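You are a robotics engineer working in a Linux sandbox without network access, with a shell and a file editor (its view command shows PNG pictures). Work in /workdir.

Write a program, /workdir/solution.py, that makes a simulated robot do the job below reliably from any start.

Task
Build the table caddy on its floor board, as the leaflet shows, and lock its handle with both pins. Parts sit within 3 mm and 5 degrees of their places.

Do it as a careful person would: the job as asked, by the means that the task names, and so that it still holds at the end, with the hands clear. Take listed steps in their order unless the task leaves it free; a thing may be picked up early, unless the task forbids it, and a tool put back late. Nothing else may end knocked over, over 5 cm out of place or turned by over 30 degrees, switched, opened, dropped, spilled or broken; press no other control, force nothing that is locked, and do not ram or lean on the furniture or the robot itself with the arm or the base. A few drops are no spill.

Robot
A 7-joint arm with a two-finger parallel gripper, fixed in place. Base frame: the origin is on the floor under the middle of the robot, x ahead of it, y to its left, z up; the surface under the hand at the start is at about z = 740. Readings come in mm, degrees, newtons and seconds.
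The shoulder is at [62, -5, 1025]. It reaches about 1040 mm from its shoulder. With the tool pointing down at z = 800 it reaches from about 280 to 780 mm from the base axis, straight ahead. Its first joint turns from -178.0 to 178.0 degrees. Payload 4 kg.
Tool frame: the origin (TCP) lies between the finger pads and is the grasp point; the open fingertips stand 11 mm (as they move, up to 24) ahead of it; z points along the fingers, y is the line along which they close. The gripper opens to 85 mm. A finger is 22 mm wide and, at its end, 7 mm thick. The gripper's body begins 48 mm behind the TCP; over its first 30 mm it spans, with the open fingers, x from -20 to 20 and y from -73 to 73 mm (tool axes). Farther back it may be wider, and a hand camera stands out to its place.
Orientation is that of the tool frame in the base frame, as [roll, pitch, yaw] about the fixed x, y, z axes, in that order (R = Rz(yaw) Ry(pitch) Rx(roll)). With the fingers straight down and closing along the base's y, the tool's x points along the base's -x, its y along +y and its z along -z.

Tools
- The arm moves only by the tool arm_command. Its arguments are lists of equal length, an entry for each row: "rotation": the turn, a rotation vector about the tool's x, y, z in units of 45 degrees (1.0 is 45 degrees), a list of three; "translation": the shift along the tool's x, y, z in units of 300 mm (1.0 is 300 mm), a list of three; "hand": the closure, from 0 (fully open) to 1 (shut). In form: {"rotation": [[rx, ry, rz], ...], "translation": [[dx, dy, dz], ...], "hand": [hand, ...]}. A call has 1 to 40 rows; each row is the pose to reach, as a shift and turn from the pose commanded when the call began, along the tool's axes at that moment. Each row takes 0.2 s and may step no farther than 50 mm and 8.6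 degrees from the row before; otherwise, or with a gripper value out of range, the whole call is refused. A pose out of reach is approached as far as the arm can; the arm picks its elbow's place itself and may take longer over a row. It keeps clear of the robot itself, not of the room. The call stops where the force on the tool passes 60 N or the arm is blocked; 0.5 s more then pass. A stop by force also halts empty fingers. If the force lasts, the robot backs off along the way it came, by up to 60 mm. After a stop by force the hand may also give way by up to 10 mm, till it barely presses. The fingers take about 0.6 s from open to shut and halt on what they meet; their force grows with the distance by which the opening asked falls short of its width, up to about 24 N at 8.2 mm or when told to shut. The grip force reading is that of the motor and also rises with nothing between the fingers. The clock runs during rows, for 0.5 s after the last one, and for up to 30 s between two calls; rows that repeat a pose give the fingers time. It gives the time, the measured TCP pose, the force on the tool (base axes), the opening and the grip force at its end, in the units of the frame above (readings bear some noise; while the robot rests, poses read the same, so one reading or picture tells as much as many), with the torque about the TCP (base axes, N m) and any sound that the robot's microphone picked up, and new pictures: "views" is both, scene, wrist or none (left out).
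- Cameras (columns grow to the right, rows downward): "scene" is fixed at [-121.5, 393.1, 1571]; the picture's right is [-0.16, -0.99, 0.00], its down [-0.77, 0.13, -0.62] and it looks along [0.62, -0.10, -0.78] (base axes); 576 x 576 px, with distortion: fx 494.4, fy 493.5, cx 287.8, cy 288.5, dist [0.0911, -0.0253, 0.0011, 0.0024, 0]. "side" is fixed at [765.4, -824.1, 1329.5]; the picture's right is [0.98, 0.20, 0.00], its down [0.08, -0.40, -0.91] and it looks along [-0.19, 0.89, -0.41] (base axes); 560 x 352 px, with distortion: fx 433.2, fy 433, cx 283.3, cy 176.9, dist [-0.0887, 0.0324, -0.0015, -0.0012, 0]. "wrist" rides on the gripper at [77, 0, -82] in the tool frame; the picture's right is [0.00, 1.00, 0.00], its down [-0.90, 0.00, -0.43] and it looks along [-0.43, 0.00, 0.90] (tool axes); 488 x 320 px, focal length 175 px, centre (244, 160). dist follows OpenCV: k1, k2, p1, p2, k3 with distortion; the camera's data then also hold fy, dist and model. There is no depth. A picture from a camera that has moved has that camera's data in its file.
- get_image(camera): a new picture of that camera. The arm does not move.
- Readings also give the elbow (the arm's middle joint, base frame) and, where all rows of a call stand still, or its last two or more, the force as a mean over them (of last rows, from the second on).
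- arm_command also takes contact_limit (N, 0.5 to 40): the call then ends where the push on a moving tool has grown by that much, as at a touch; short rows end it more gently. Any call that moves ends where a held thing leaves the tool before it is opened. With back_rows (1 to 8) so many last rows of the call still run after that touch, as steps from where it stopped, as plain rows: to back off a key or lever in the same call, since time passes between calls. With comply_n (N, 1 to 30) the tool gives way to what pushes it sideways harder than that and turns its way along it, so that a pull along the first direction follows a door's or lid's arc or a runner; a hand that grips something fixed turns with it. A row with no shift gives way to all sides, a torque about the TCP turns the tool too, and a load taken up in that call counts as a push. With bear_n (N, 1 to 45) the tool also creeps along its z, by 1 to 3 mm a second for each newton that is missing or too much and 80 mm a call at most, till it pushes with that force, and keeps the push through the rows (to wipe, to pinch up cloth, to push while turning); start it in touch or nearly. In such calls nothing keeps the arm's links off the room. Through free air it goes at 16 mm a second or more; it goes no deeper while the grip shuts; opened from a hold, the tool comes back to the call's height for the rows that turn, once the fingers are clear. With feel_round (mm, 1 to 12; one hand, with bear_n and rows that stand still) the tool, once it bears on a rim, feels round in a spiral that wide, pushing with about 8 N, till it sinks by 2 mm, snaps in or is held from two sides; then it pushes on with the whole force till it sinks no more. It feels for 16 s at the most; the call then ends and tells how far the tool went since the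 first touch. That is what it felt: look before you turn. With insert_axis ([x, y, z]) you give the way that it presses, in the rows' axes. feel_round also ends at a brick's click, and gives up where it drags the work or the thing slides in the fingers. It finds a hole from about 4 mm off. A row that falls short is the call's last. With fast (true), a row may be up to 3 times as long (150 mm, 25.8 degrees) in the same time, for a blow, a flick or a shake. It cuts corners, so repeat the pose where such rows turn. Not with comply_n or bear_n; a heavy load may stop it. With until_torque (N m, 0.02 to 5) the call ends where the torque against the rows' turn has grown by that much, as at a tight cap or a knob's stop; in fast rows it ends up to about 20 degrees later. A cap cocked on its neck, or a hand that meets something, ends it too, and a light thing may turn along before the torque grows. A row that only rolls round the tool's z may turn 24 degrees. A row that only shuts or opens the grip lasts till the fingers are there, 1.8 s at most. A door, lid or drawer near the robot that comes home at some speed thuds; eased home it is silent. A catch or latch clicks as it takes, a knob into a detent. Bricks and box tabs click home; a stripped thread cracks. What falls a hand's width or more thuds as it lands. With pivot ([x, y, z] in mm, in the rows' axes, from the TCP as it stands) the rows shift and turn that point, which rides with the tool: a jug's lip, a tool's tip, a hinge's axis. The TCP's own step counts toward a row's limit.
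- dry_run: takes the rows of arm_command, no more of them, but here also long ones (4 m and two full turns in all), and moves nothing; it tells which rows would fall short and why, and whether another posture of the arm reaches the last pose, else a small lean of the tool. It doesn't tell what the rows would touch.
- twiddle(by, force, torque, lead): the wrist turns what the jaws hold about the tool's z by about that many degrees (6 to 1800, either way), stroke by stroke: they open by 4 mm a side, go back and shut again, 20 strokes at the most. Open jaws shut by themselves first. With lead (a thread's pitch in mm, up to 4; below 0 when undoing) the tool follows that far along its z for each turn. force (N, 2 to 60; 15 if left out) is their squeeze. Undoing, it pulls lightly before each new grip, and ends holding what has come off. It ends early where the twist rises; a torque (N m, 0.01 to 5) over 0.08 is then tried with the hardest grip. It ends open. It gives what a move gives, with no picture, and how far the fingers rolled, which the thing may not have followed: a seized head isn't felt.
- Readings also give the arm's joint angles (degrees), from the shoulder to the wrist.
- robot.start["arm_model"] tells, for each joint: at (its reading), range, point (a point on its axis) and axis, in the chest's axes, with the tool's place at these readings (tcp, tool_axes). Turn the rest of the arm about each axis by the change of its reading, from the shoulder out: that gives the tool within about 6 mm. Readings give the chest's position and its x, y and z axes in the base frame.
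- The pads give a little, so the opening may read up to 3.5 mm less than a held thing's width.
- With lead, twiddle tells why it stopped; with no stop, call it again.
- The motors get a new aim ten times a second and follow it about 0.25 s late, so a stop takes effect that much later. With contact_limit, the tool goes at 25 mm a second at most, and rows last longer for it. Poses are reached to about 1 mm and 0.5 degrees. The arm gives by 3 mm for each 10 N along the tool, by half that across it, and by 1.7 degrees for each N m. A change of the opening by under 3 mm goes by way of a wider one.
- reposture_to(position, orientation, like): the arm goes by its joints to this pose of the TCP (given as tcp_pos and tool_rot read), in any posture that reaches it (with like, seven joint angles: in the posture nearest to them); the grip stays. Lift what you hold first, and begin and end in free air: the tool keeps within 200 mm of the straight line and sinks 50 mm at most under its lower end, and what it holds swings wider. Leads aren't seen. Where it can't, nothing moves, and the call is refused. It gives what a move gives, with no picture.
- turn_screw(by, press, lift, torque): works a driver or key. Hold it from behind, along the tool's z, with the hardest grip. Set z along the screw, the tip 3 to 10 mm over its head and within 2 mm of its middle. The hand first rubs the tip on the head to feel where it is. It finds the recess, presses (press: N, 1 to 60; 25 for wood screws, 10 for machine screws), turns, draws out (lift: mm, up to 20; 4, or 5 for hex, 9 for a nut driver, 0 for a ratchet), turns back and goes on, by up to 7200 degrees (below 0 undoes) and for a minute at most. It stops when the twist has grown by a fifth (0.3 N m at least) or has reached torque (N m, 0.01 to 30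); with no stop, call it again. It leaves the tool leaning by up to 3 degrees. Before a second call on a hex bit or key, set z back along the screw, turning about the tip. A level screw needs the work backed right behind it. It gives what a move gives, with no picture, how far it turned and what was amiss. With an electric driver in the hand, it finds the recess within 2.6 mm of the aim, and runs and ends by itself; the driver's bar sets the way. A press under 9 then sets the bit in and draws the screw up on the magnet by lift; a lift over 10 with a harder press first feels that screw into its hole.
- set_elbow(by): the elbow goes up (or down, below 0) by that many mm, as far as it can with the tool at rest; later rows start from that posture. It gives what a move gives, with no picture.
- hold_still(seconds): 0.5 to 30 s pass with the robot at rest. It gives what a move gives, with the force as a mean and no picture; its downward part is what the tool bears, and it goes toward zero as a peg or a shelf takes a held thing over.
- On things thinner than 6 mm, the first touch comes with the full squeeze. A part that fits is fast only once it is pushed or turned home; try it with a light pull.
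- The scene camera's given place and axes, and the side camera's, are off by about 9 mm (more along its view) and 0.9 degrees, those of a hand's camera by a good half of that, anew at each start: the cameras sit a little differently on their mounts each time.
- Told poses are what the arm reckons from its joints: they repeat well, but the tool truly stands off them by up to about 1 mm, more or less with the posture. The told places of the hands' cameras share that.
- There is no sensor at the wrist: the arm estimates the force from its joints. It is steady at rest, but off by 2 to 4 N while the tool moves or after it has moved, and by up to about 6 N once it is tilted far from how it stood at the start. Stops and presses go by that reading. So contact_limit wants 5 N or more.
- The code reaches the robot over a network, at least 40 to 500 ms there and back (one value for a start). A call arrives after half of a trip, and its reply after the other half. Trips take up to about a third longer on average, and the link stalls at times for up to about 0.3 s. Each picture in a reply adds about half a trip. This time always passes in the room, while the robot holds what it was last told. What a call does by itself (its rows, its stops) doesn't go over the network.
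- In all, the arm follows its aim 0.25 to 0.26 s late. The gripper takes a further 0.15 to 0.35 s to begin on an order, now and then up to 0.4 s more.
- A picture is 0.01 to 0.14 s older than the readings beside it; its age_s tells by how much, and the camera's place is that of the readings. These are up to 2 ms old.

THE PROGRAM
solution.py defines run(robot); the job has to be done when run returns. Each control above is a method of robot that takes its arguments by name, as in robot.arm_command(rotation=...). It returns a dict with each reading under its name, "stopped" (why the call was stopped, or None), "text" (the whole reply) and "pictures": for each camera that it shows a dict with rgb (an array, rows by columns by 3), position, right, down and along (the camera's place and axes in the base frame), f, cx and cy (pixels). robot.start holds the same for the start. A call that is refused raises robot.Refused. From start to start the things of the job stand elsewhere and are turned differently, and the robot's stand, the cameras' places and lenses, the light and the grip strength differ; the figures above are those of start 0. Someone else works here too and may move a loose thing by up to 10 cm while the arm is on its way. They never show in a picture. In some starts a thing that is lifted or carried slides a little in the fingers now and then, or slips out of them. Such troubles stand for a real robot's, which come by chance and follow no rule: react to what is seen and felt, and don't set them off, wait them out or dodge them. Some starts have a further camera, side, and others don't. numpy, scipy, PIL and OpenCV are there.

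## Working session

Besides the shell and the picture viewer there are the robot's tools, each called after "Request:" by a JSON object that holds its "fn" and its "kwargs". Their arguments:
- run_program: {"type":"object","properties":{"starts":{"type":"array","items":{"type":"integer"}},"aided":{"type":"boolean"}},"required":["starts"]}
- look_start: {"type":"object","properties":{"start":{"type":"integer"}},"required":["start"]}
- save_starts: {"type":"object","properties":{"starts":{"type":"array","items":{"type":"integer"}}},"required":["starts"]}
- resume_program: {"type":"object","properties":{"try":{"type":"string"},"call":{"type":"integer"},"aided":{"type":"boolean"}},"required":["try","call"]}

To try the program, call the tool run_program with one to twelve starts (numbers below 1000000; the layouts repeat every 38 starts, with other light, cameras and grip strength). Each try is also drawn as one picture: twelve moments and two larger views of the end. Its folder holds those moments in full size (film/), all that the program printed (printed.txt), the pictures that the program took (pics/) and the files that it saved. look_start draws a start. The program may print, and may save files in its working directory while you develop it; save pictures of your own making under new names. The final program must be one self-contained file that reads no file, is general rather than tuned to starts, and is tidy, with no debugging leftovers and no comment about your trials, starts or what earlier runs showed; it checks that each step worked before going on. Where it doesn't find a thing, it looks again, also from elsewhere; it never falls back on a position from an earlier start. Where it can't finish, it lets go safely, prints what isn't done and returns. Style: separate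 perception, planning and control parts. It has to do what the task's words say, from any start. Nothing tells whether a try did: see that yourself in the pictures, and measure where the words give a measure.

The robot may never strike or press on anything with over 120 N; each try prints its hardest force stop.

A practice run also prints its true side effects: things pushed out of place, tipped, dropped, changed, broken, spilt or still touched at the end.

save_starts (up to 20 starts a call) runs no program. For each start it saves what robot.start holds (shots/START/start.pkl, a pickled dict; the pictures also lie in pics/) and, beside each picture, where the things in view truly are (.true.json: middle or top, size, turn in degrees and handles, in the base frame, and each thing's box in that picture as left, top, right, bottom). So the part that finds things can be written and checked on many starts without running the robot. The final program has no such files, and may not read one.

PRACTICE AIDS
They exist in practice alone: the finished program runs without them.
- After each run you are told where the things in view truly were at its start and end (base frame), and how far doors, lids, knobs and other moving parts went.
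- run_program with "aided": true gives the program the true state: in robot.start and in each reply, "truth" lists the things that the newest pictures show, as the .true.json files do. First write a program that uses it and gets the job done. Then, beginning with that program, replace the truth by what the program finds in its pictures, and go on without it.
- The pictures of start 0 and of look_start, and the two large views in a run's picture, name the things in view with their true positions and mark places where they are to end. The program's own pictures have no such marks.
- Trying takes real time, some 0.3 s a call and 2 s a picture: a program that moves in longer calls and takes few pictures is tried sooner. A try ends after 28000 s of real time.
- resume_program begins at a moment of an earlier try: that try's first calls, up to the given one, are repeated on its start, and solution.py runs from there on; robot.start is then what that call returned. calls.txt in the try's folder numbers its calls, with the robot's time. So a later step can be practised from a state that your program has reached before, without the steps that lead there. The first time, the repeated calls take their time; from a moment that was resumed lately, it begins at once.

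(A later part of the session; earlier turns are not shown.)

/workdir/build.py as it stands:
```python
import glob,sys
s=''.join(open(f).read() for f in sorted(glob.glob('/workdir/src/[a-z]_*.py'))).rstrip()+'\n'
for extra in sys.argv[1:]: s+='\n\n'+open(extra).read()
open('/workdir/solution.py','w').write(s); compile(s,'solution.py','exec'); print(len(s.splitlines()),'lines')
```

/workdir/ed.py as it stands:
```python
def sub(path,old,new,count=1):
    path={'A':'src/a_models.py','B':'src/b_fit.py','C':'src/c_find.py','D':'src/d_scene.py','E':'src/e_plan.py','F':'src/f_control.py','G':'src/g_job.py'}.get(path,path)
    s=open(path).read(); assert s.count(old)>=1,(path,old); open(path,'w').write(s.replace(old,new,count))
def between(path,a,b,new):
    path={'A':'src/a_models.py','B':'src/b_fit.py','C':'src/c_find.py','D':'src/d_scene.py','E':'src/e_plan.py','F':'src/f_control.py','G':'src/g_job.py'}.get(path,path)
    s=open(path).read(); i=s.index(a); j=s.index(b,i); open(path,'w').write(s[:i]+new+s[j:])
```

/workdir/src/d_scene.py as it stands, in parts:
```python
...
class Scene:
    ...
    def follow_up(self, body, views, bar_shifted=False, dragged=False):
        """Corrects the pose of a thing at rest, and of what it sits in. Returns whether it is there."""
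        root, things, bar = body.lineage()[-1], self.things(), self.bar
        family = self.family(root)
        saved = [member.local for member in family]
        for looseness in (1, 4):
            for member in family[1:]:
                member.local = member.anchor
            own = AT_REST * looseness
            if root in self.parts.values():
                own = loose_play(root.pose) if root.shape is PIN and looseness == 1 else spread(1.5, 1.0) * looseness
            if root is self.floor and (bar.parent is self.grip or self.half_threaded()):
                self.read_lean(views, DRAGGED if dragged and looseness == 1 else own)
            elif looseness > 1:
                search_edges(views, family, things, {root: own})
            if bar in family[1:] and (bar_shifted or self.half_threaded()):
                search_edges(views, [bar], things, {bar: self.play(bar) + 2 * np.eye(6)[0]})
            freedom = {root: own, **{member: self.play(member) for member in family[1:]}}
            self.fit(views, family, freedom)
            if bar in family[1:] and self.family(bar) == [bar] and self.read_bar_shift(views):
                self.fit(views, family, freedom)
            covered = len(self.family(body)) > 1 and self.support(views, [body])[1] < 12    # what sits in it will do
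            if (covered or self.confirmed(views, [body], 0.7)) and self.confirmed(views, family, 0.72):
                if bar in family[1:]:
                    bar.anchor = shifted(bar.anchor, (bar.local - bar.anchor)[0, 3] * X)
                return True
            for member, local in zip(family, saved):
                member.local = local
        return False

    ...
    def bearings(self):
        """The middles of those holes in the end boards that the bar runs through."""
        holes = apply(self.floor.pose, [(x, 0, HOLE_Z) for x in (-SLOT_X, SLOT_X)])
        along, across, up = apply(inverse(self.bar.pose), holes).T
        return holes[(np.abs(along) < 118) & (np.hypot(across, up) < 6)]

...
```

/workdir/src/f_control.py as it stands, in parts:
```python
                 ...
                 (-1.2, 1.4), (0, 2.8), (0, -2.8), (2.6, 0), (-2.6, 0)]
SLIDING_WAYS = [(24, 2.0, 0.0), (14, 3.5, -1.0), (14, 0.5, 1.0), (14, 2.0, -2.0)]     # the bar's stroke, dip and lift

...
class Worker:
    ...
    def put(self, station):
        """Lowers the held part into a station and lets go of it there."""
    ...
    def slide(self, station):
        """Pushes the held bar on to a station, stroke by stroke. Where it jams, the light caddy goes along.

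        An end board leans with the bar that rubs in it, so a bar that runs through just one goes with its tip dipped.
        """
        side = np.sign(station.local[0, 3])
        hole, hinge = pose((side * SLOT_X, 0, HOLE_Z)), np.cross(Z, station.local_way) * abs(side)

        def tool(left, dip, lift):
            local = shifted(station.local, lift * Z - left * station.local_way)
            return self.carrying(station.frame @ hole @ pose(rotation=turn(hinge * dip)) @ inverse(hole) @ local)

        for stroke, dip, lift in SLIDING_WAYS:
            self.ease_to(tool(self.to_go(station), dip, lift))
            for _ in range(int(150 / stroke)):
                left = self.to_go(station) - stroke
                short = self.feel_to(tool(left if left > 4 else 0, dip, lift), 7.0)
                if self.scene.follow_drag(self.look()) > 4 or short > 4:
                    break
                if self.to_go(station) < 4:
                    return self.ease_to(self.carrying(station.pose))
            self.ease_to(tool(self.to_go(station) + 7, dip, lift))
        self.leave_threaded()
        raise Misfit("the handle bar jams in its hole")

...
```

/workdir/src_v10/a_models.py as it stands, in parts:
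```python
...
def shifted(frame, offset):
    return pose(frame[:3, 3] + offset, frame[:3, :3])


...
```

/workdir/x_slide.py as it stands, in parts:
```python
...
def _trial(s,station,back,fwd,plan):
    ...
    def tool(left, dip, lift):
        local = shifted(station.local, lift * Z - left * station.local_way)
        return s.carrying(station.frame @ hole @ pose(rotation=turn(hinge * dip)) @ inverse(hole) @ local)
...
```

Request:
{"fn": "run_program", "kwargs": {"starts": [529,518,532,535], "aided": true}}

```text
start 529: the program ran to its end; ended at 932 s after 560 calls; force stops 0; side effects: caddy handle is still touched; picture: runs/037_start529/film.png
truly, at the start (base frame, mm): caddy floor middle [390.0, 383.0, 748.0], turned -150.0 degrees; end board middle [146.0, 614.0, 845.0], turned 42.0 degrees; side rail middle [606.0, 117.0, 767.0], turned 38.0 degrees; end board middle [190.0, 566.0, 845.0], turned 42.0 degrees; side rail middle [642.0, 71.0, 767.0], turned 38.0 degrees; short divider middle [70.0, 505.0, 767.0], turned -48.0 degrees; handle bar middle [598.0, 195.0, 757.0], turned -135.0 degrees; locking pin middle [156.0, 448.0, 779.0], turned -48.0 degrees; locking pin middle [215.0, 501.0, 779.0], turned -48.0 degrees; parts board middle [153.0, 540.0, 757.0], turned -48.0 degrees
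truly, at the end (base frame, mm): caddy floor middle [402.0, 396.0, 748.0], turned -150.0 degrees; end board middle [486.0, 445.0, 838.0], turned 120.0 degrees; side rail middle [423.0, 361.0, 801.0], turned 30.0 degrees; end board middle [321.0, 350.0, 834.0], turned 120.0 degrees; side rail middle [381.0, 433.0, 801.0], turned 30.0 degrees; short divider middle [402.0, 397.0, 801.0], turned 120.0 degrees; handle bar middle [404.0, 398.0, 903.0], turned 30.0 degrees; locking pin middle [156.0, 448.0, 779.0], turned -48.0 degrees; locking pin middle [216.0, 502.0, 779.0], turned -48.0 degrees; caddy leaflet middle [577.0, 549.0, 873.0], turned -45.0 degrees; parts board middle [154.0, 540.0, 757.0], turned -48.0 degrees; parts board middle [597.0, 129.0, 750.0], turned -52.0 degrees
-2,0: 7S z0e0 | -2,1.5: 0 z1e0 | 2.5,0: 0 z4e3 | 2.5,1.5: 0 z4e3 | -1,0: 0 z1e0 | -1,1.5: 9 z0e0 | 1.5,0: 0 z3e1 | 1.5,1.5: 0 z3e2 | 0.3,0: 0 z3e1 | 0.3,1.5: 0 z2e0
-2,0: 0 z1e0 | -2,1.5: 0 z1e0 | 2.5,0: 0 z2e1 | 2.5,1.5: 2 z4e3 | -1,0: 0 z2e1 | -1,1.5: 0 z1e0 | 1.5,0: 1 z3e2 | 1.5,1.5: 3 z4e3 | 0.3,0: 0 z3e4 | 0.3,1.5: 1 z4e4

start 518: the program ran to its end; ended at 935 s after 548 calls; force stops 0; side effects: caddy handle is still touched; picture: runs/037_start518/film.png
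truly, at the start (base frame, mm): caddy floor middle [427.0, 460.0, 748.0], turned 42.0 degrees; end board middle [195.0, 652.0, 845.0], turned 43.0 degrees; side rail middle [666.0, 195.0, 767.0], turned 32.0 degrees; end board middle [240.0, 605.0, 845.0], turned 43.0 degrees; side rail middle [697.0, 146.0, 767.0], turned 32.0 degrees; short divider middle [121.0, 541.0, 767.0], turned -47.0 degrees; handle bar middle [545.0, 278.0, 756.0], turned -112.0 degrees; locking pin middle [208.0, 485.0, 779.0], turned -47.0 degrees; locking pin middle [266.0, 540.0, 779.0], turned -47.0 degrees; parts board middle [204.0, 577.0, 757.0], turned -47.0 degrees
truly, at the end (base frame, mm): caddy floor middle [430.0, 461.0, 748.0], turned 43.0 degrees; end board middle [501.0, 527.0, 838.0], turned -47.0 degrees; side rail middle [460.0, 431.0, 800.0], turned 43.0 degrees; end board middle [362.0, 397.0, 834.0], turned 133.0 degrees; side rail middle [402.0, 492.0, 800.0], turned 43.0 degrees; short divider middle [431.0, 462.0, 800.0], turned 133.0 degrees; handle bar middle [431.0, 461.0, 903.0], turned -137.0 degrees; locking pin middle [208.0, 485.0, 779.0], turned -47.0 degrees; locking pin middle [266.0, 540.0, 779.0], turned -47.0 degrees; caddy leaflet middle [649.0, 616.0, 873.0], turned -44.0 degrees; parts board middle [204.0, 578.0, 757.0], turned -47.0 degrees; parts board middle [658.0, 208.0, 750.0], turned -58.0 degrees
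-2,0: 0 z2e0 | -2,1.5: 0 z1e0 | 2.5,0: 0 z5e3 | 2.5,1.5: 0 z7e4 | -1,0: 0 z5e3 | -1,1.5: 0 z3e1 | 1.5,0: 0 z3e1 | 1.5,1.5: 0 z3e1 | 0.3,0: 0 z3e1 | 0.3,1.5: 0 z2e0
-2,0: 1 z1e0 | -2,1.5: 0 z1e0 | 2.5,0: 0 z1e0 | 2.5,1.5: 1 z4e3 | -1,0: 1 z3e2 | -1,1.5: 3 z2e1 | 1.5,0: 1 z3e2 | 1.5,1.5: 4 z4e4 | 0.3,0: 0 z4e4 | 0.3,1.5: 1 z3e4

start 532: the program ran to its end; ended at 830 s after 555 calls; force stops 0; side effects: caddy handle is still touched; picture: runs/037_start532/film.png
truly, at the start (base frame, mm): caddy floor middle [510.0, 331.0, 748.0], turned 70.0 degrees; end board middle [244.0, 601.0, 845.0], turned 51.0 degrees; side rail middle [692.0, 91.0, 767.0], turned 37.0 degrees; end board middle [295.0, 560.0, 845.0], turned 51.0 degrees; side rail middle [727.0, 45.0, 767.0], turned 37.0 degrees; short divider middle [186.0, 480.0, 767.0], turned -39.0 degrees; handle bar middle [686.0, 148.0, 757.0], turned -144.0 degrees; locking pin middle [280.0, 438.0, 779.0], turned -39.0 degrees; locking pin middle [330.0, 500.0, 779.0], turned -39.0 degrees; caddy leaflet middle [683.0, 514.0, 873.0], turned -45.0 degrees; parts board middle [263.0, 528.0, 757.0], turned -39.0 degrees; parts board middle [683.0, 103.0, 750.0], turned -53.0 degrees
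truly, at the end (base frame, mm): caddy floor middle [511.0, 334.0, 748.0], turned 70.0 degrees; end board middle [480.0, 248.0, 834.0], turned -20.0 degrees; side rail middle [472.0, 350.0, 798.0], turned 70.0 degrees; end board middle [545.0, 427.0, 834.0], turned -20.0 degrees; side rail middle [551.0, 322.0, 798.0], turned 70.0 degrees; short divider middle [512.0, 336.0, 798.0], turned -20.0 degrees; handle bar middle [512.0, 337.0, 901.0], turned -110.0 degrees; locking pin middle [280.0, 437.0, 779.0], turned -38.0 degrees; locking pin middle [329.0, 500.0, 779.0], turned -38.0 degrees; caddy leaflet middle [683.0, 514.0, 873.0], turned -45.0 degrees; parts board middle [262.0, 527.0, 757.0], turned -38.0 degrees; parts board middle [683.0, 102.0, 750.0], turned -52.0 degrees
-2,0: 0 z1e0 | -2,1.5: 0 z1e0 | 2.5,0: 0 z8e7 | 2.5,1.5: 0 z10e8 | -1,0: 0 z7e5 | -1,1.5: 0 z6e4 | 1.5,0: 0 z9e8 | 1.5,1.5: 0 z9e8 | 0.3,0: 0 z7e5 | 0.3,1.5: 0 z7e5
-2,0: 0S z1e0 | -2,1.5: 0 z1e0 | 2.5,0: 0S z1e0 | 2.5,1.5: 0 z2e1 | -1,0: 0 z1e0 | -1,1.5: 0 z1e0 | 1.5,0: 0S z1e0 | 1.5,1.5: 0 z2e0 | 0.3,0: 1 z1e0 | 0.3,1.5: 0 z1e0

start 535: the program ran to its end; ended at 1043 s after 613 calls; force stops 0; side effects: caddy handle is still touched; picture: runs/037_start535/film.png
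truly, at the start (base frame, mm): caddy floor middle [441.0, 439.0, 748.0], turned -47.0 degrees; end board middle [143.0, 648.0, 845.0], turned 56.0 degrees; side rail middle [628.0, 176.0, 767.0], turned 53.0 degrees; end board middle [197.0, 611.0, 845.0], turned 56.0 degrees; side rail middle [675.0, 141.0, 767.0], turned 53.0 degrees; short divider middle [95.0, 523.0, 767.0], turned -34.0 degrees; handle bar middle [327.0, 297.0, 748.0], turned -71.0 degrees; locking pin middle [192.0, 488.0, 779.0], turned -34.0 degrees; locking pin middle [237.0, 554.0, 779.0], turned -34.0 degrees; parts board middle [616.0, 185.0, 750.0], turned -37.0 degrees
truly, at the end (base frame, mm): caddy floor middle [450.0, 431.0, 748.0], turned -48.0 degrees; end board middle [512.0, 363.0, 834.0], turned 42.0 degrees; side rail middle [418.0, 404.0, 801.0], turned -48.0 degrees; end board middle [385.0, 504.0, 838.0], turned 42.0 degrees; side rail middle [481.0, 460.0, 801.0], turned 132.0 degrees; short divider middle [449.0, 432.0, 801.0], turned 42.0 degrees; handle bar middle [450.0, 433.0, 904.0], turned 132.0 degrees; locking pin middle [192.0, 488.0, 779.0], turned -34.0 degrees; locking pin middle [237.0, 554.0, 779.0], turned -34.0 degrees; caddy leaflet middle [607.0, 576.0, 873.0], turned -46.0 degrees; parts board middle [168.0, 577.0, 757.0], turned -34.0 degrees; parts board middle [616.0, 185.0, 750.0], turned -37.0 degrees
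-2,0: 0 z1e0 | -2,1.5: 0 z3e1 | 2.5,0: 0 z7e5 | 2.5,1.5: 0 z11e9 | -1,0: 0 z12e9 | -1,1.5: 0 z10e8 | 1.5,0: 0 z13e11 | 1.5,1.5: 0 z13e11 | 0.3,0: 0 z11e9 | 0.3,1.5: 0 z11e9
-2,0: 0 z1e0 | -2,1.5: 0 z1e0 | 2.5,0: 5 z4e3 | 2.5,1.5: 3 z7e5 | -1,0: 0 z3e2 | -1,1.5: 0 z2e1 | 1.5,0: 1 z3e2 | 1.5,1.5: 3 z5e7 | 0.3,0: 0 z4e5 | 0.3,1.5: 0 z4e4
```

```bash
cd /workdir && cat > e27.py <<'EOF'
from ed import *
sub('F','''SLIDING_WAYS = [(24, 2.0, 0.0), (14, 3.5, -1.0), (14, 0.5, 1.0), (14, 2.0, -2.0)]     # the bar's stroke, dip and lift''',
'''SLIDING_WAYS = [(24, 2.0, 0.6), (14, 2.0, 1.8), (14, 3.5, -1.0), (14, 0.5, 2.5)]     # the bar's stroke, dip and lift''')
sub('F','''        An end board leans with the bar that rubs in it, so a bar that runs through just one goes with its tip dipped.
''','''        An end board leans with the bar that rubs in it, so a bar that runs through just one goes with its tip dipped
        and a little high. Through both it goes level and a little low, or it would carry the caddy.
''')
sub('F','''shifted(station.local, lift * Z - left * station.local_way)''','''shifted(station.local, (lift if side else -lift) * Z - left * station.local_way)''')
sub('D','''                    bar.anchor = shifted(bar.anchor, (bar.local - bar.anchor)[0, 3] * X)
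                return True''','''                    bar.anchor = shifted(bar.anchor, (bar.local - bar.anchor)[0, 3] * X)
                elif root is self.floor and len(self.bearings()):      # boards that the bar lifts raise the fit
                    root.put(shifted(root.pose, (saved[0] - root.pose)[2, 3] * Z))
                return True''')
EOF
python e27.py && python build.py x_debug.py && awk 'length>120' src/*.py
```

```text
2769 lines
```

Request:
{"fn": "run_program", "kwargs": {"starts": [536,537,538,539,540,541,542,543,544,545,567,570]}}

```text
start 536: the program ran to its end; ended at 717 s after 454 calls; force stops 0; side effects: none; picture: runs/038_start536/film.png
truly, at the start (base frame, mm): caddy floor middle [386.0, 458.0, 748.0], turned -141.0 degrees; end board middle [147.0, 684.0, 845.0], turned 31.0 degrees; side rail middle [599.0, 185.0, 767.0], turned 64.0 degrees; end board middle [181.0, 628.0, 845.0], turned 31.0 degrees; side rail middle [651.0, 159.0, 767.0], turned 64.0 degrees; short divider middle [51.0, 591.0, 767.0], turned -59.0 degrees; handle bar middle [395.0, 299.0, 748.0], turned 36.0 degrees; locking pin middle [125.0, 518.0, 779.0], turned -59.0 degrees; locking pin middle [193.0, 560.0, 779.0], turned -59.0 degrees; parts board middle [585.0, 191.0, 750.0], turned -26.0 degrees
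truly, at the end (base frame, mm): caddy floor middle [386.0, 459.0, 748.0], turned -142.0 degrees; end board middle [461.0, 518.0, 834.0], turned 128.0 degrees; side rail middle [360.0, 492.0, 798.0], turned 38.0 degrees; end board middle [312.0, 400.0, 834.0], turned -52.0 degrees; side rail middle [412.0, 426.0, 798.0], turned 38.0 degrees; short divider middle [386.0, 459.0, 798.0], turned -52.0 degrees; handle bar middle [387.0, 460.0, 901.0], turned 38.0 degrees; locking pin middle [469.0, 525.0, 913.0], turned 38.0 degrees; locking pin middle [304.0, 394.0, 913.0], turned -142.0 degrees; caddy leaflet middle [558.0, 630.0, 873.0], turned -44.0 degrees; parts board middle [140.0, 610.0, 757.0], turned -59.0 degrees; parts board middle [585.0, 191.0, 750.0], turned -26.0 degrees
The caddy is built and its handle is locked with both pins.
troubles: 0 [] t 716.5

start 537: the program ran to its end; ended at 622 s after 403 calls; force stops 0; side effects: none; picture: runs/038_start537/film.png
truly, at the start (base frame, mm): caddy floor middle [338.0, 386.0, 748.0], turned -37.0 degrees; end board middle [157.0, 706.0, 845.0], turned 57.0 degrees; side rail middle [580.0, 218.0, 767.0], turned 42.0 degrees; end board middle [211.0, 671.0, 845.0], turned 57.0 degrees; side rail middle [619.0, 175.0, 767.0], turned 42.0 degrees; short divider middle [111.0, 581.0, 767.0], turned -33.0 degrees; handle bar middle [524.0, 437.0, 753.0], turned 142.0 degrees; locking pin middle [209.0, 547.0, 779.0], turned -33.0 degrees; locking pin middle [252.0, 615.0, 779.0], turned -33.0 degrees; parts board middle [570.0, 229.0, 750.0], turned -48.0 degrees
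truly, at the end (base frame, mm): caddy floor middle [338.0, 385.0, 748.0], turned -37.0 degrees; end board middle [262.0, 442.0, 834.0], turned 53.0 degrees; side rail middle [312.0, 351.0, 798.0], turned -37.0 degrees; end board middle [414.0, 328.0, 834.0], turned 53.0 degrees; side rail middle [363.0, 418.0, 798.0], turned -37.0 degrees; short divider middle [338.0, 385.0, 798.0], turned 53.0 degrees; handle bar middle [338.0, 385.0, 901.0], turned -37.0 degrees; locking pin middle [253.0, 448.0, 913.0], turned -37.0 degrees; locking pin middle [422.0, 322.0, 913.0], turned -36.0 degrees; caddy leaflet middle [615.0, 589.0, 873.0], turned -45.0 degrees; parts board middle [570.0, 229.0, 750.0], turned -48.0 degrees; parts board middle [182.0, 635.0, 757.0], turned -33.0 degrees
The caddy is built and its handle is locked with both pins.
troubles: 0 [] t 621.0

start 538: the program ran to its end; ended at 596 s after 380 calls; force stops 0; side effects: none; picture: runs/038_start538/film.png
truly, at the start (base frame, mm): caddy floor middle [443.0, 392.0, 748.0], turned -178.0 degrees; end board middle [293.0, 716.0, 845.0], turned 55.0 degrees; side rail middle [684.0, 244.0, 767.0], turned 46.0 degrees; end board middle [346.0, 679.0, 845.0], turned 55.0 degrees; side rail middle [726.0, 204.0, 767.0], turned 46.0 degrees; short divider middle [242.0, 593.0, 767.0], turned -35.0 degrees; handle bar middle [592.0, 262.0, 757.0], turned 29.0 degrees; locking pin middle [338.0, 555.0, 779.0], turned -35.0 degrees; locking pin middle [384.0, 621.0, 779.0], turned -35.0 degrees
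truly, at the end (base frame, mm): caddy floor middle [446.0, 391.0, 748.0], turned -178.0 degrees; end board middle [351.0, 388.0, 834.0], turned 92.0 degrees; side rail middle [447.0, 349.0, 798.0], turned 2.0 degrees; end board middle [541.0, 394.0, 834.0], turned 92.0 degrees; side rail middle [444.0, 433.0, 798.0], turned -178.0 degrees; short divider middle [445.0, 391.0, 798.0], turned -88.0 degrees; handle bar middle [445.0, 391.0, 901.0], turned -178.0 degrees; locking pin middle [340.0, 387.0, 913.0], turned 2.0 degrees; locking pin middle [551.0, 394.0, 913.0], turned -178.0 degrees; caddy leaflet middle [740.0, 552.0, 873.0], turned -43.0 degrees; parts board middle [673.0, 255.0, 750.0], turned -44.0 degrees; parts board middle [315.0, 644.0, 757.0], turned -35.0 degrees
The caddy is built and its handle is locked with both pins.
troubles: 0 [] t 596.0

start 539: the program ran to its end; ended at 699 s after 465 calls; force stops 0; side effects: none; picture: runs/038_start539/film.png
truly, at the start (base frame, mm): caddy floor middle [425.0, 328.0, 748.0], turned 13.0 degrees; end board middle [223.0, 632.0, 845.0], turned 36.0 degrees; side rail middle [675.0, 132.0, 767.0], turned 49.0 degrees; end board middle [261.0, 580.0, 845.0], turned 36.0 degrees; side rail middle [718.0, 94.0, 767.0], turned 49.0 degrees; short divider middle [136.0, 531.0, 767.0], turned -54.0 degrees; handle bar middle [698.0, 221.0, 757.0], turned 41.0 degrees; locking pin middle [215.0, 465.0, 779.0], turned -54.0 degrees; locking pin middle [280.0, 513.0, 779.0], turned -54.0 degrees; parts board middle [663.0, 142.0, 750.0], turned -41.0 degrees
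truly, at the end (base frame, mm): caddy floor middle [425.0, 328.0, 748.0], turned 13.0 degrees; end board middle [518.0, 350.0, 834.0], turned -77.0 degrees; side rail middle [435.0, 288.0, 798.0], turned 13.0 degrees; end board middle [333.0, 306.0, 834.0], turned 103.0 degrees; side rail middle [416.0, 369.0, 798.0], turned 13.0 degrees; short divider middle [425.0, 329.0, 798.0], turned 103.0 degrees; handle bar middle [425.0, 328.0, 901.0], turned 13.0 degrees; locking pin middle [322.0, 304.0, 913.0], turned 13.0 degrees; locking pin middle [528.0, 353.0, 913.0], turned 13.0 degrees; caddy leaflet middle [584.0, 574.0, 873.0], turned -45.0 degrees; parts board middle [663.0, 142.0, 750.0], turned -41.0 degrees; parts board middle [222.0, 557.0, 757.0], turned -53.0 degrees
The caddy is built and its handle is locked with both pins.
troubles: 1 ['213:handle bar is not where it was'] t 698.2

start 540: the program ran to its end; ended at 627 s after 395 calls; force stops 0; side effects: none; picture: runs/038_start540/film.png
truly, at the start (base frame, mm): caddy floor middle [371.0, 345.0, 748.0], turned 73.0 degrees; end board middle [208.0, 650.0, 845.0], turned 50.0 degrees; side rail middle [649.0, 147.0, 767.0], turned 41.0 degrees; end board middle [258.0, 609.0, 845.0], turned 50.0 degrees; side rail middle [687.0, 103.0, 767.0], turned 41.0 degrees; short divider middle [149.0, 531.0, 767.0], turned -40.0 degrees; handle bar middle [529.0, 153.0, 757.0], turned -157.0 degrees; locking pin middle [242.0, 487.0, 779.0], turned -40.0 degrees; locking pin middle [293.0, 548.0, 779.0], turned -40.0 degrees; parts board middle [226.0, 578.0, 757.0], turned -40.0 degrees
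truly, at the end (base frame, mm): caddy floor middle [372.0, 346.0, 748.0], turned 73.0 degrees; end board middle [400.0, 436.0, 834.0], turned 163.0 degrees; side rail middle [411.0, 333.0, 798.0], turned 73.0 degrees; end board middle [343.0, 255.0, 834.0], turned 163.0 degrees; side rail middle [331.0, 358.0, 798.0], turned 73.0 degrees; short divider middle [371.0, 345.0, 798.0], turned 163.0 degrees; handle bar middle [371.0, 345.0, 901.0], turned -107.0 degrees; locking pin middle [403.0, 446.0, 913.0], turned 72.0 degrees; locking pin middle [340.0, 244.0, 913.0], turned -108.0 degrees; caddy leaflet middle [631.0, 550.0, 873.0], turned -48.0 degrees; parts board middle [226.0, 577.0, 757.0], turned -40.0 degrees; parts board middle [639.0, 158.0, 750.0], turned -49.0 degrees
The caddy is built and its handle is locked with both pins.
troubles: 0 [] t 626.2

start 541: the program ran to its end; ended at 724 s after 423 calls; force stops 0; side effects: none; picture: runs/038_start541/film.png
truly, at the start (base frame, mm): caddy floor middle [433.0, 339.0, 748.0], turned 89.0 degrees; end board middle [212.0, 612.0, 845.0], turned 47.0 degrees; side rail middle [630.0, 100.0, 767.0], turned 42.0 degrees; end board middle [259.0, 568.0, 845.0], turned 47.0 degrees; side rail middle [668.0, 57.0, 767.0], turned 42.0 degrees; short divider middle [145.0, 497.0, 767.0], turned -43.0 degrees; handle bar middle [546.0, 164.0, 757.0], turned -153.0 degrees; locking pin middle [235.0, 447.0, 779.0], turned -43.0 degrees; locking pin middle [289.0, 505.0, 779.0], turned -43.0 degrees; parts board middle [620.0, 112.0, 750.0], turned -48.0 degrees
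truly, at the end (base frame, mm): caddy floor middle [432.0, 360.0, 748.0], turned 90.0 degrees; end board middle [433.0, 454.0, 834.0], turned 180.0 degrees; side rail middle [475.0, 359.0, 798.0], turned 90.0 degrees; end board middle [432.0, 265.0, 834.0], turned 180.0 degrees; side rail middle [391.0, 360.0, 798.0], turned -90.0 degrees; short divider middle [432.0, 359.0, 798.0], turned 180.0 degrees; handle bar middle [433.0, 361.0, 901.0], turned 90.0 degrees; locking pin middle [432.0, 255.0, 913.0], turned 89.0 degrees; locking pin middle [433.0, 466.0, 913.0], turned 90.0 degrees; caddy leaflet middle [632.0, 532.0, 873.0], turned -42.0 degrees; parts board middle [225.0, 538.0, 757.0], turned -43.0 degrees; parts board middle [620.0, 112.0, 750.0], turned -48.0 degrees
The caddy is built and its handle is locked with both pins.
troubles: 1 ['265:handle bar has shifted'] t 722.5

start 542: the program ran to its end; ended at 611 s after 406 calls; force stops 0; side effects: none; picture: runs/038_start542/film.png
truly, at the start (base frame, mm): caddy floor middle [314.0, 431.0, 748.0], turned 27.0 degrees; end board middle [135.0, 651.0, 845.0], turned 43.0 degrees; side rail middle [510.0, 161.0, 767.0], turned 33.0 degrees; end board middle [179.0, 603.0, 845.0], turned 43.0 degrees; side rail middle [542.0, 113.0, 767.0], turned 33.0 degrees; short divider middle [60.0, 541.0, 767.0], turned -47.0 degrees; handle bar middle [481.0, 282.0, 757.0], turned -161.0 degrees; locking pin middle [146.0, 484.0, 779.0], turned -47.0 degrees; locking pin middle [205.0, 539.0, 779.0], turned -47.0 degrees; parts board middle [502.0, 174.0, 750.0], turned -57.0 degrees; caddy leaflet middle [566.0, 558.0, 873.0], turned -47.0 degrees
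truly, at the end (base frame, mm): caddy floor middle [315.0, 432.0, 748.0], turned 28.0 degrees; end board middle [231.0, 388.0, 834.0], turned 118.0 degrees; side rail middle [295.0, 469.0, 798.0], turned 28.0 degrees; end board middle [399.0, 476.0, 834.0], turned -62.0 degrees; side rail middle [335.0, 395.0, 798.0], turned 28.0 degrees; short divider middle [315.0, 432.0, 798.0], turned -62.0 degrees; handle bar middle [316.0, 432.0, 901.0], turned -152.0 degrees; locking pin middle [223.0, 383.0, 913.0], turned 28.0 degrees; locking pin middle [409.0, 482.0, 913.0], turned 28.0 degrees; caddy leaflet middle [566.0, 558.0, 873.0], turned -47.0 degrees; parts board middle [143.0, 576.0, 757.0], turned -47.0 degrees; parts board middle [502.0, 174.0, 750.0], turned -57.0 degrees
The caddy is built and its handle is locked with both pins.
troubles: 0 [] t 610.5

start 543: the program ran to its end; ended at 820 s after 453 calls; force stops 0; side effects: none; picture: runs/038_start543/film.png
truly, at the start (base frame, mm): caddy floor middle [406.0, 357.0, 748.0], turned -99.0 degrees; end board middle [255.0, 709.0, 845.0], turned 31.0 degrees; side rail middle [679.0, 192.0, 767.0], turned 45.0 degrees; end board middle [289.0, 653.0, 845.0], turned 31.0 degrees; side rail middle [720.0, 151.0, 767.0], turned 45.0 degrees; short divider middle [160.0, 616.0, 767.0], turned -59.0 degrees; handle bar middle [603.0, 272.0, 757.0], turned -126.0 degrees; locking pin middle [233.0, 543.0, 779.0], turned -59.0 degrees; locking pin middle [301.0, 585.0, 779.0], turned -59.0 degrees; parts board middle [668.0, 203.0, 750.0], turned -45.0 degrees
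truly, at the end (base frame, mm): caddy floor middle [405.0, 357.0, 748.0], turned -99.0 degrees; end board middle [420.0, 451.0, 834.0], turned -9.0 degrees; side rail middle [447.0, 351.0, 798.0], turned 81.0 degrees; end board middle [391.0, 263.0, 834.0], turned -9.0 degrees; side rail middle [364.0, 364.0, 798.0], turned 81.0 degrees; short divider middle [406.0, 357.0, 798.0], turned 171.0 degrees; handle bar middle [406.0, 357.0, 901.0], turned 81.0 degrees; locking pin middle [390.0, 253.0, 913.0], turned 80.0 degrees; locking pin middle [422.0, 461.0, 913.0], turned 81.0 degrees; caddy leaflet middle [648.0, 620.0, 873.0], turned -45.0 degrees; parts board middle [668.0, 203.0, 750.0], turned -45.0 degrees; parts board middle [249.0, 635.0, 757.0], turned -59.0 degrees
The caddy is built and its handle is locked with both pins.
troubles: 2 ['114:side rail 2 is not where it was', '386:pin 1 is not where it was'] t 818.3

start 544: the program ran to its end; ended at 632 s after 419 calls; force stops 0; side effects: none; picture: runs/038_start544/film.png
truly, at the start (base frame, mm): caddy floor middle [394.0, 233.0, 748.0], turned 116.0 degrees; end board middle [266.0, 593.0, 845.0], turned 45.0 degrees; side rail middle [669.0, 107.0, 767.0], turned 42.0 degrees; end board middle [311.0, 546.0, 845.0], turned 45.0 degrees; side rail middle [707.0, 63.0, 767.0], turned 42.0 degrees; short divider middle [194.0, 480.0, 767.0], turned -45.0 degrees; handle bar middle [617.0, 264.0, 755.0], turned 104.0 degrees; locking pin middle [282.0, 426.0, 779.0], turned -45.0 degrees; locking pin middle [339.0, 483.0, 779.0], turned -45.0 degrees; parts board middle [276.0, 518.0, 757.0], turned -45.0 degrees
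truly, at the end (base frame, mm): caddy floor middle [394.0, 232.0, 748.0], turned 116.0 degrees; end board middle [437.0, 147.0, 834.0], turned 26.0 degrees; side rail middle [357.0, 214.0, 798.0], turned 116.0 degrees; end board middle [352.0, 317.0, 834.0], turned 26.0 degrees; side rail middle [432.0, 251.0, 798.0], turned -64.0 degrees; short divider middle [394.0, 233.0, 798.0], turned 26.0 degrees; handle bar middle [394.0, 232.0, 901.0], turned 117.0 degrees; locking pin middle [441.0, 137.0, 913.0], turned 116.0 degrees; locking pin middle [347.0, 326.0, 913.0], turned 116.0 degrees; parts board middle [659.0, 117.0, 750.0], turned -48.0 degrees; parts board middle [275.0, 518.0, 757.0], turned -46.0 degrees; caddy leaflet middle [659.0, 509.0, 873.0], turned -43.0 degrees
The caddy is built and its handle is locked with both pins.
troubles: 0 [] t 631.8

start 545: the program ran to its end; ended at 729 s after 412 calls; force stops 0; side effects: none; picture: runs/038_start545/film.png
truly, at the start (base frame, mm): caddy floor middle [249.0, 382.0, 748.0], turned -154.0 degrees; end board middle [84.0, 711.0, 845.0], turned 48.0 degrees; side rail middle [492.0, 186.0, 767.0], turned 43.0 degrees; end board middle [132.0, 667.0, 845.0], turned 48.0 degrees; side rail middle [532.0, 144.0, 767.0], turned 43.0 degrees; short divider middle [18.0, 595.0, 767.0], turned -42.0 degrees; handle bar middle [359.0, 284.0, 748.0], turned 42.0 degrees; locking pin middle [109.0, 546.0, 779.0], turned -42.0 degrees; locking pin middle [163.0, 605.0, 779.0], turned -42.0 degrees; parts board middle [98.0, 637.0, 757.0], turned -42.0 degrees
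truly, at the end (base frame, mm): caddy floor middle [249.0, 383.0, 748.0], turned -154.0 degrees; end board middle [335.0, 424.0, 834.0], turned -64.0 degrees; side rail middle [268.0, 345.0, 798.0], turned 26.0 degrees; end board middle [164.0, 342.0, 834.0], turned -64.0 degrees; side rail middle [231.0, 421.0, 798.0], turned 26.0 degrees; short divider middle [249.0, 383.0, 798.0], turned 116.0 degrees; handle bar middle [249.0, 383.0, 901.0], turned -154.0 degrees; locking pin middle [154.0, 337.0, 913.0], turned 26.0 degrees; locking pin middle [344.0, 428.0, 913.0], turned 26.0 degrees; caddy leaflet middle [516.0, 561.0, 873.0], turned -45.0 degrees; parts board middle [98.0, 636.0, 757.0], turned -43.0 degrees; parts board middle [482.0, 197.0, 750.0], turned -47.0 degrees
The caddy is built and its handle is locked with both pins.
troubles: 0 [] t 726.9

start 567: the program ran to its end; ended at 665 s after 380 calls; force stops 0; side effects: none; picture: runs/038_start567/film.png
truly, at the start (base frame, mm): caddy floor middle [390.0, 383.0, 748.0], turned -150.0 degrees; end board middle [146.0, 614.0, 845.0], turned 42.0 degrees; side rail middle [606.0, 117.0, 767.0], turned 38.0 degrees; end board middle [190.0, 566.0, 845.0], turned 42.0 degrees; side rail middle [642.0, 71.0, 767.0], turned 38.0 degrees; short divider middle [70.0, 505.0, 767.0], turned -48.0 degrees; handle bar middle [598.0, 195.0, 757.0], turned -135.0 degrees; locking pin middle [156.0, 448.0, 779.0], turned -48.0 degrees; locking pin middle [215.0, 501.0, 779.0], turned -48.0 degrees; parts board middle [153.0, 540.0, 757.0], turned -48.0 degrees
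truly, at the end (base frame, mm): caddy floor middle [390.0, 382.0, 748.0], turned -150.0 degrees; end board middle [472.0, 430.0, 834.0], turned 120.0 degrees; side rail middle [411.0, 346.0, 798.0], turned 30.0 degrees; end board middle [308.0, 334.0, 834.0], turned 120.0 degrees; side rail middle [369.0, 419.0, 798.0], turned 30.0 degrees; short divider middle [390.0, 382.0, 798.0], turned 120.0 degrees; handle bar middle [390.0, 382.0, 901.0], turned 30.0 degrees; locking pin middle [482.0, 435.0, 913.0], turned 30.0 degrees; locking pin middle [299.0, 329.0, 913.0], turned 30.0 degrees; caddy leaflet middle [577.0, 549.0, 873.0], turned -45.0 degrees; parts board middle [153.0, 539.0, 757.0], turned -48.0 degrees; parts board middle [597.0, 129.0, 750.0], turned -52.0 degrees
The caddy is built and its handle is locked with both pins.
troubles: 0 [] t 663.3

start 570: the program ran to its end; ended at 606 s after 378 calls; force stops 0; side effects: none; picture: runs/038_start570/film.png
truly, at the start (base frame, mm): caddy floor middle [510.0, 331.0, 748.0], turned 70.0 degrees; end board middle [244.0, 601.0, 845.0], turned 51.0 degrees; side rail middle [692.0, 91.0, 767.0], turned 37.0 degrees; end board middle [295.0, 560.0, 845.0], turned 51.0 degrees; side rail middle [727.0, 45.0, 767.0], turned 37.0 degrees; short divider middle [186.0, 480.0, 767.0], turned -39.0 degrees; handle bar middle [686.0, 148.0, 757.0], turned -144.0 degrees; locking pin middle [280.0, 438.0, 779.0], turned -39.0 degrees; locking pin middle [330.0, 500.0, 779.0], turned -39.0 degrees; parts board middle [683.0, 103.0, 750.0], turned -53.0 degrees
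truly, at the end (base frame, mm): caddy floor middle [510.0, 331.0, 748.0], turned 70.0 degrees; end board middle [478.0, 242.0, 834.0], turned -20.0 degrees; side rail middle [471.0, 346.0, 798.0], turned 70.0 degrees; end board middle [542.0, 420.0, 834.0], turned -20.0 degrees; side rail middle [550.0, 317.0, 798.0], turned 70.0 degrees; short divider middle [510.0, 331.0, 798.0], turned -20.0 degrees; handle bar middle [510.0, 332.0, 901.0], turned -110.0 degrees; locking pin middle [546.0, 431.0, 913.0], turned 69.0 degrees; locking pin middle [474.0, 233.0, 913.0], turned -110.0 degrees; caddy leaflet middle [683.0, 514.0, 873.0], turned -45.0 degrees; parts board middle [683.0, 103.0, 750.0], turned -53.0 degrees; parts board middle [262.0, 526.0, 757.0], turned -39.0 degrees
The caddy is built and its handle is locked with both pins.
troubles: 0 [] t 605.2
```

```bash
cd /workdir && python summ.py 038
```

```text
536  e. e. s. s. d~10H~10x18~10~10. hE hE h p. p.  cpu 90.8
537  e~10. e. s. s. d. hE~10 hE p. p.  cpu 83.8
538 R e. e. s. s. d. hE hE p. p.  cpu 78.2
539  e~10. e. s. s. d. h[213:handle bar] hE hE px23x24. p.  cpu 96.4
540  e~10. e. s. s. d. hED2D2 hE p. p.  cpu 83.7
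541 R e. e. s. s. d. hE~10D19[265:handle bar has shifted] hE px22. p.  cpu 91.0
542  e. e. s. s. d~10. hE hE p. px22.  cpu 83.9
543 R e~10~10. e. s[114:side rail 2] s. s~10. d. hE hE p. p<thud'>[386:pin 1] p.  cpu 111.
544  e. e. s. s. d. hE hE h p. p.  cpu 89.0
545  e. e. s. s. d~10~10~10. hE~10 hE px23. p.  cpu 85.3
567  e. e. s. s. d. hE hE p. p.  cpu 80.4
570  e. e. s. s. d. hE~10 hE p. p.  cpu 83.7
```

```bash
cd /workdir && cp -r src src_v11 && ls && wc -l src/*.py && ls runs 2>/dev/null | tail -5
```

```text
build.py
dev.py
drops.py
e1.py
e10.py
e11.py
e12.py
e13.py
e14.py
e15.py
e16.py
e17.py
e18.py
e19.py
e2.py
e20.py
e21.py
e22.py
e23.py
e24.py
e25.py
e26.py
e27.py
e3.py
e4.py
e5.py
e6.py
e7.py
e8.py
e9.py
ed.py
lg.sh
mkclose.py
mkprobe.py
o1.txt
o2.txt
pc.py
pics
pv.py
rect.py
runs
sheet.py
shots
sim.py
simdrop.py
solution.py
src
src_v1
src_v10
src_v11
src_v2
src_v3
src_v4
src_v5
src_v6
src_v7
src_v8
src_v9
start0
summ.py
t1.py
t10.py
t10b.py
t11.py
t12.py
t13.py
t14.py
t15.py
t16.py
t17.py
t18.py
t19.py
t2.py
t20.py
t21.py
t22.py
t23.py
t24.py
t25.py
t26.py
t27.py
t28.py
t29.py
t3.py
t30.py
t31.py
t32.py
t33.py
t34.py
t35.py
t36.py
t37.py
t38.py
t39.py
t4.py
t40.py
t41.py
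t42.py
t43.py
t44.py
t45.py
t46.py
t47.py
t48.py
t49.py
t5.py
t50.py
t51.py
t52.py
t53.py
t54.py
t55.py
t56.py
t57.py
t58.py
t59.py
t6.py
t60.py
t61.py
t62.py
t63.py
t64.py
t65.py
t66.py
t67.py
t68.py
t7.py
t70.py
t8.py
t9.py
tl.py
v
x_collect.py
x_debug.py
x_drop.py
x_fault.py
x_hole.py
x_probe.py
x_rim.py
x_slide.py
x_survey.py
x_up.py
   413 src/a_models.py
   269 src/b_fit.py
   247 src/c_find.py
   477 src/d_scene.py
   525 src/e_plan.py
   489 src/f_control.py
   259 src/g_job.py
  2679 total
038_start543
038_start544
038_start545
038_start567
038_start570
```

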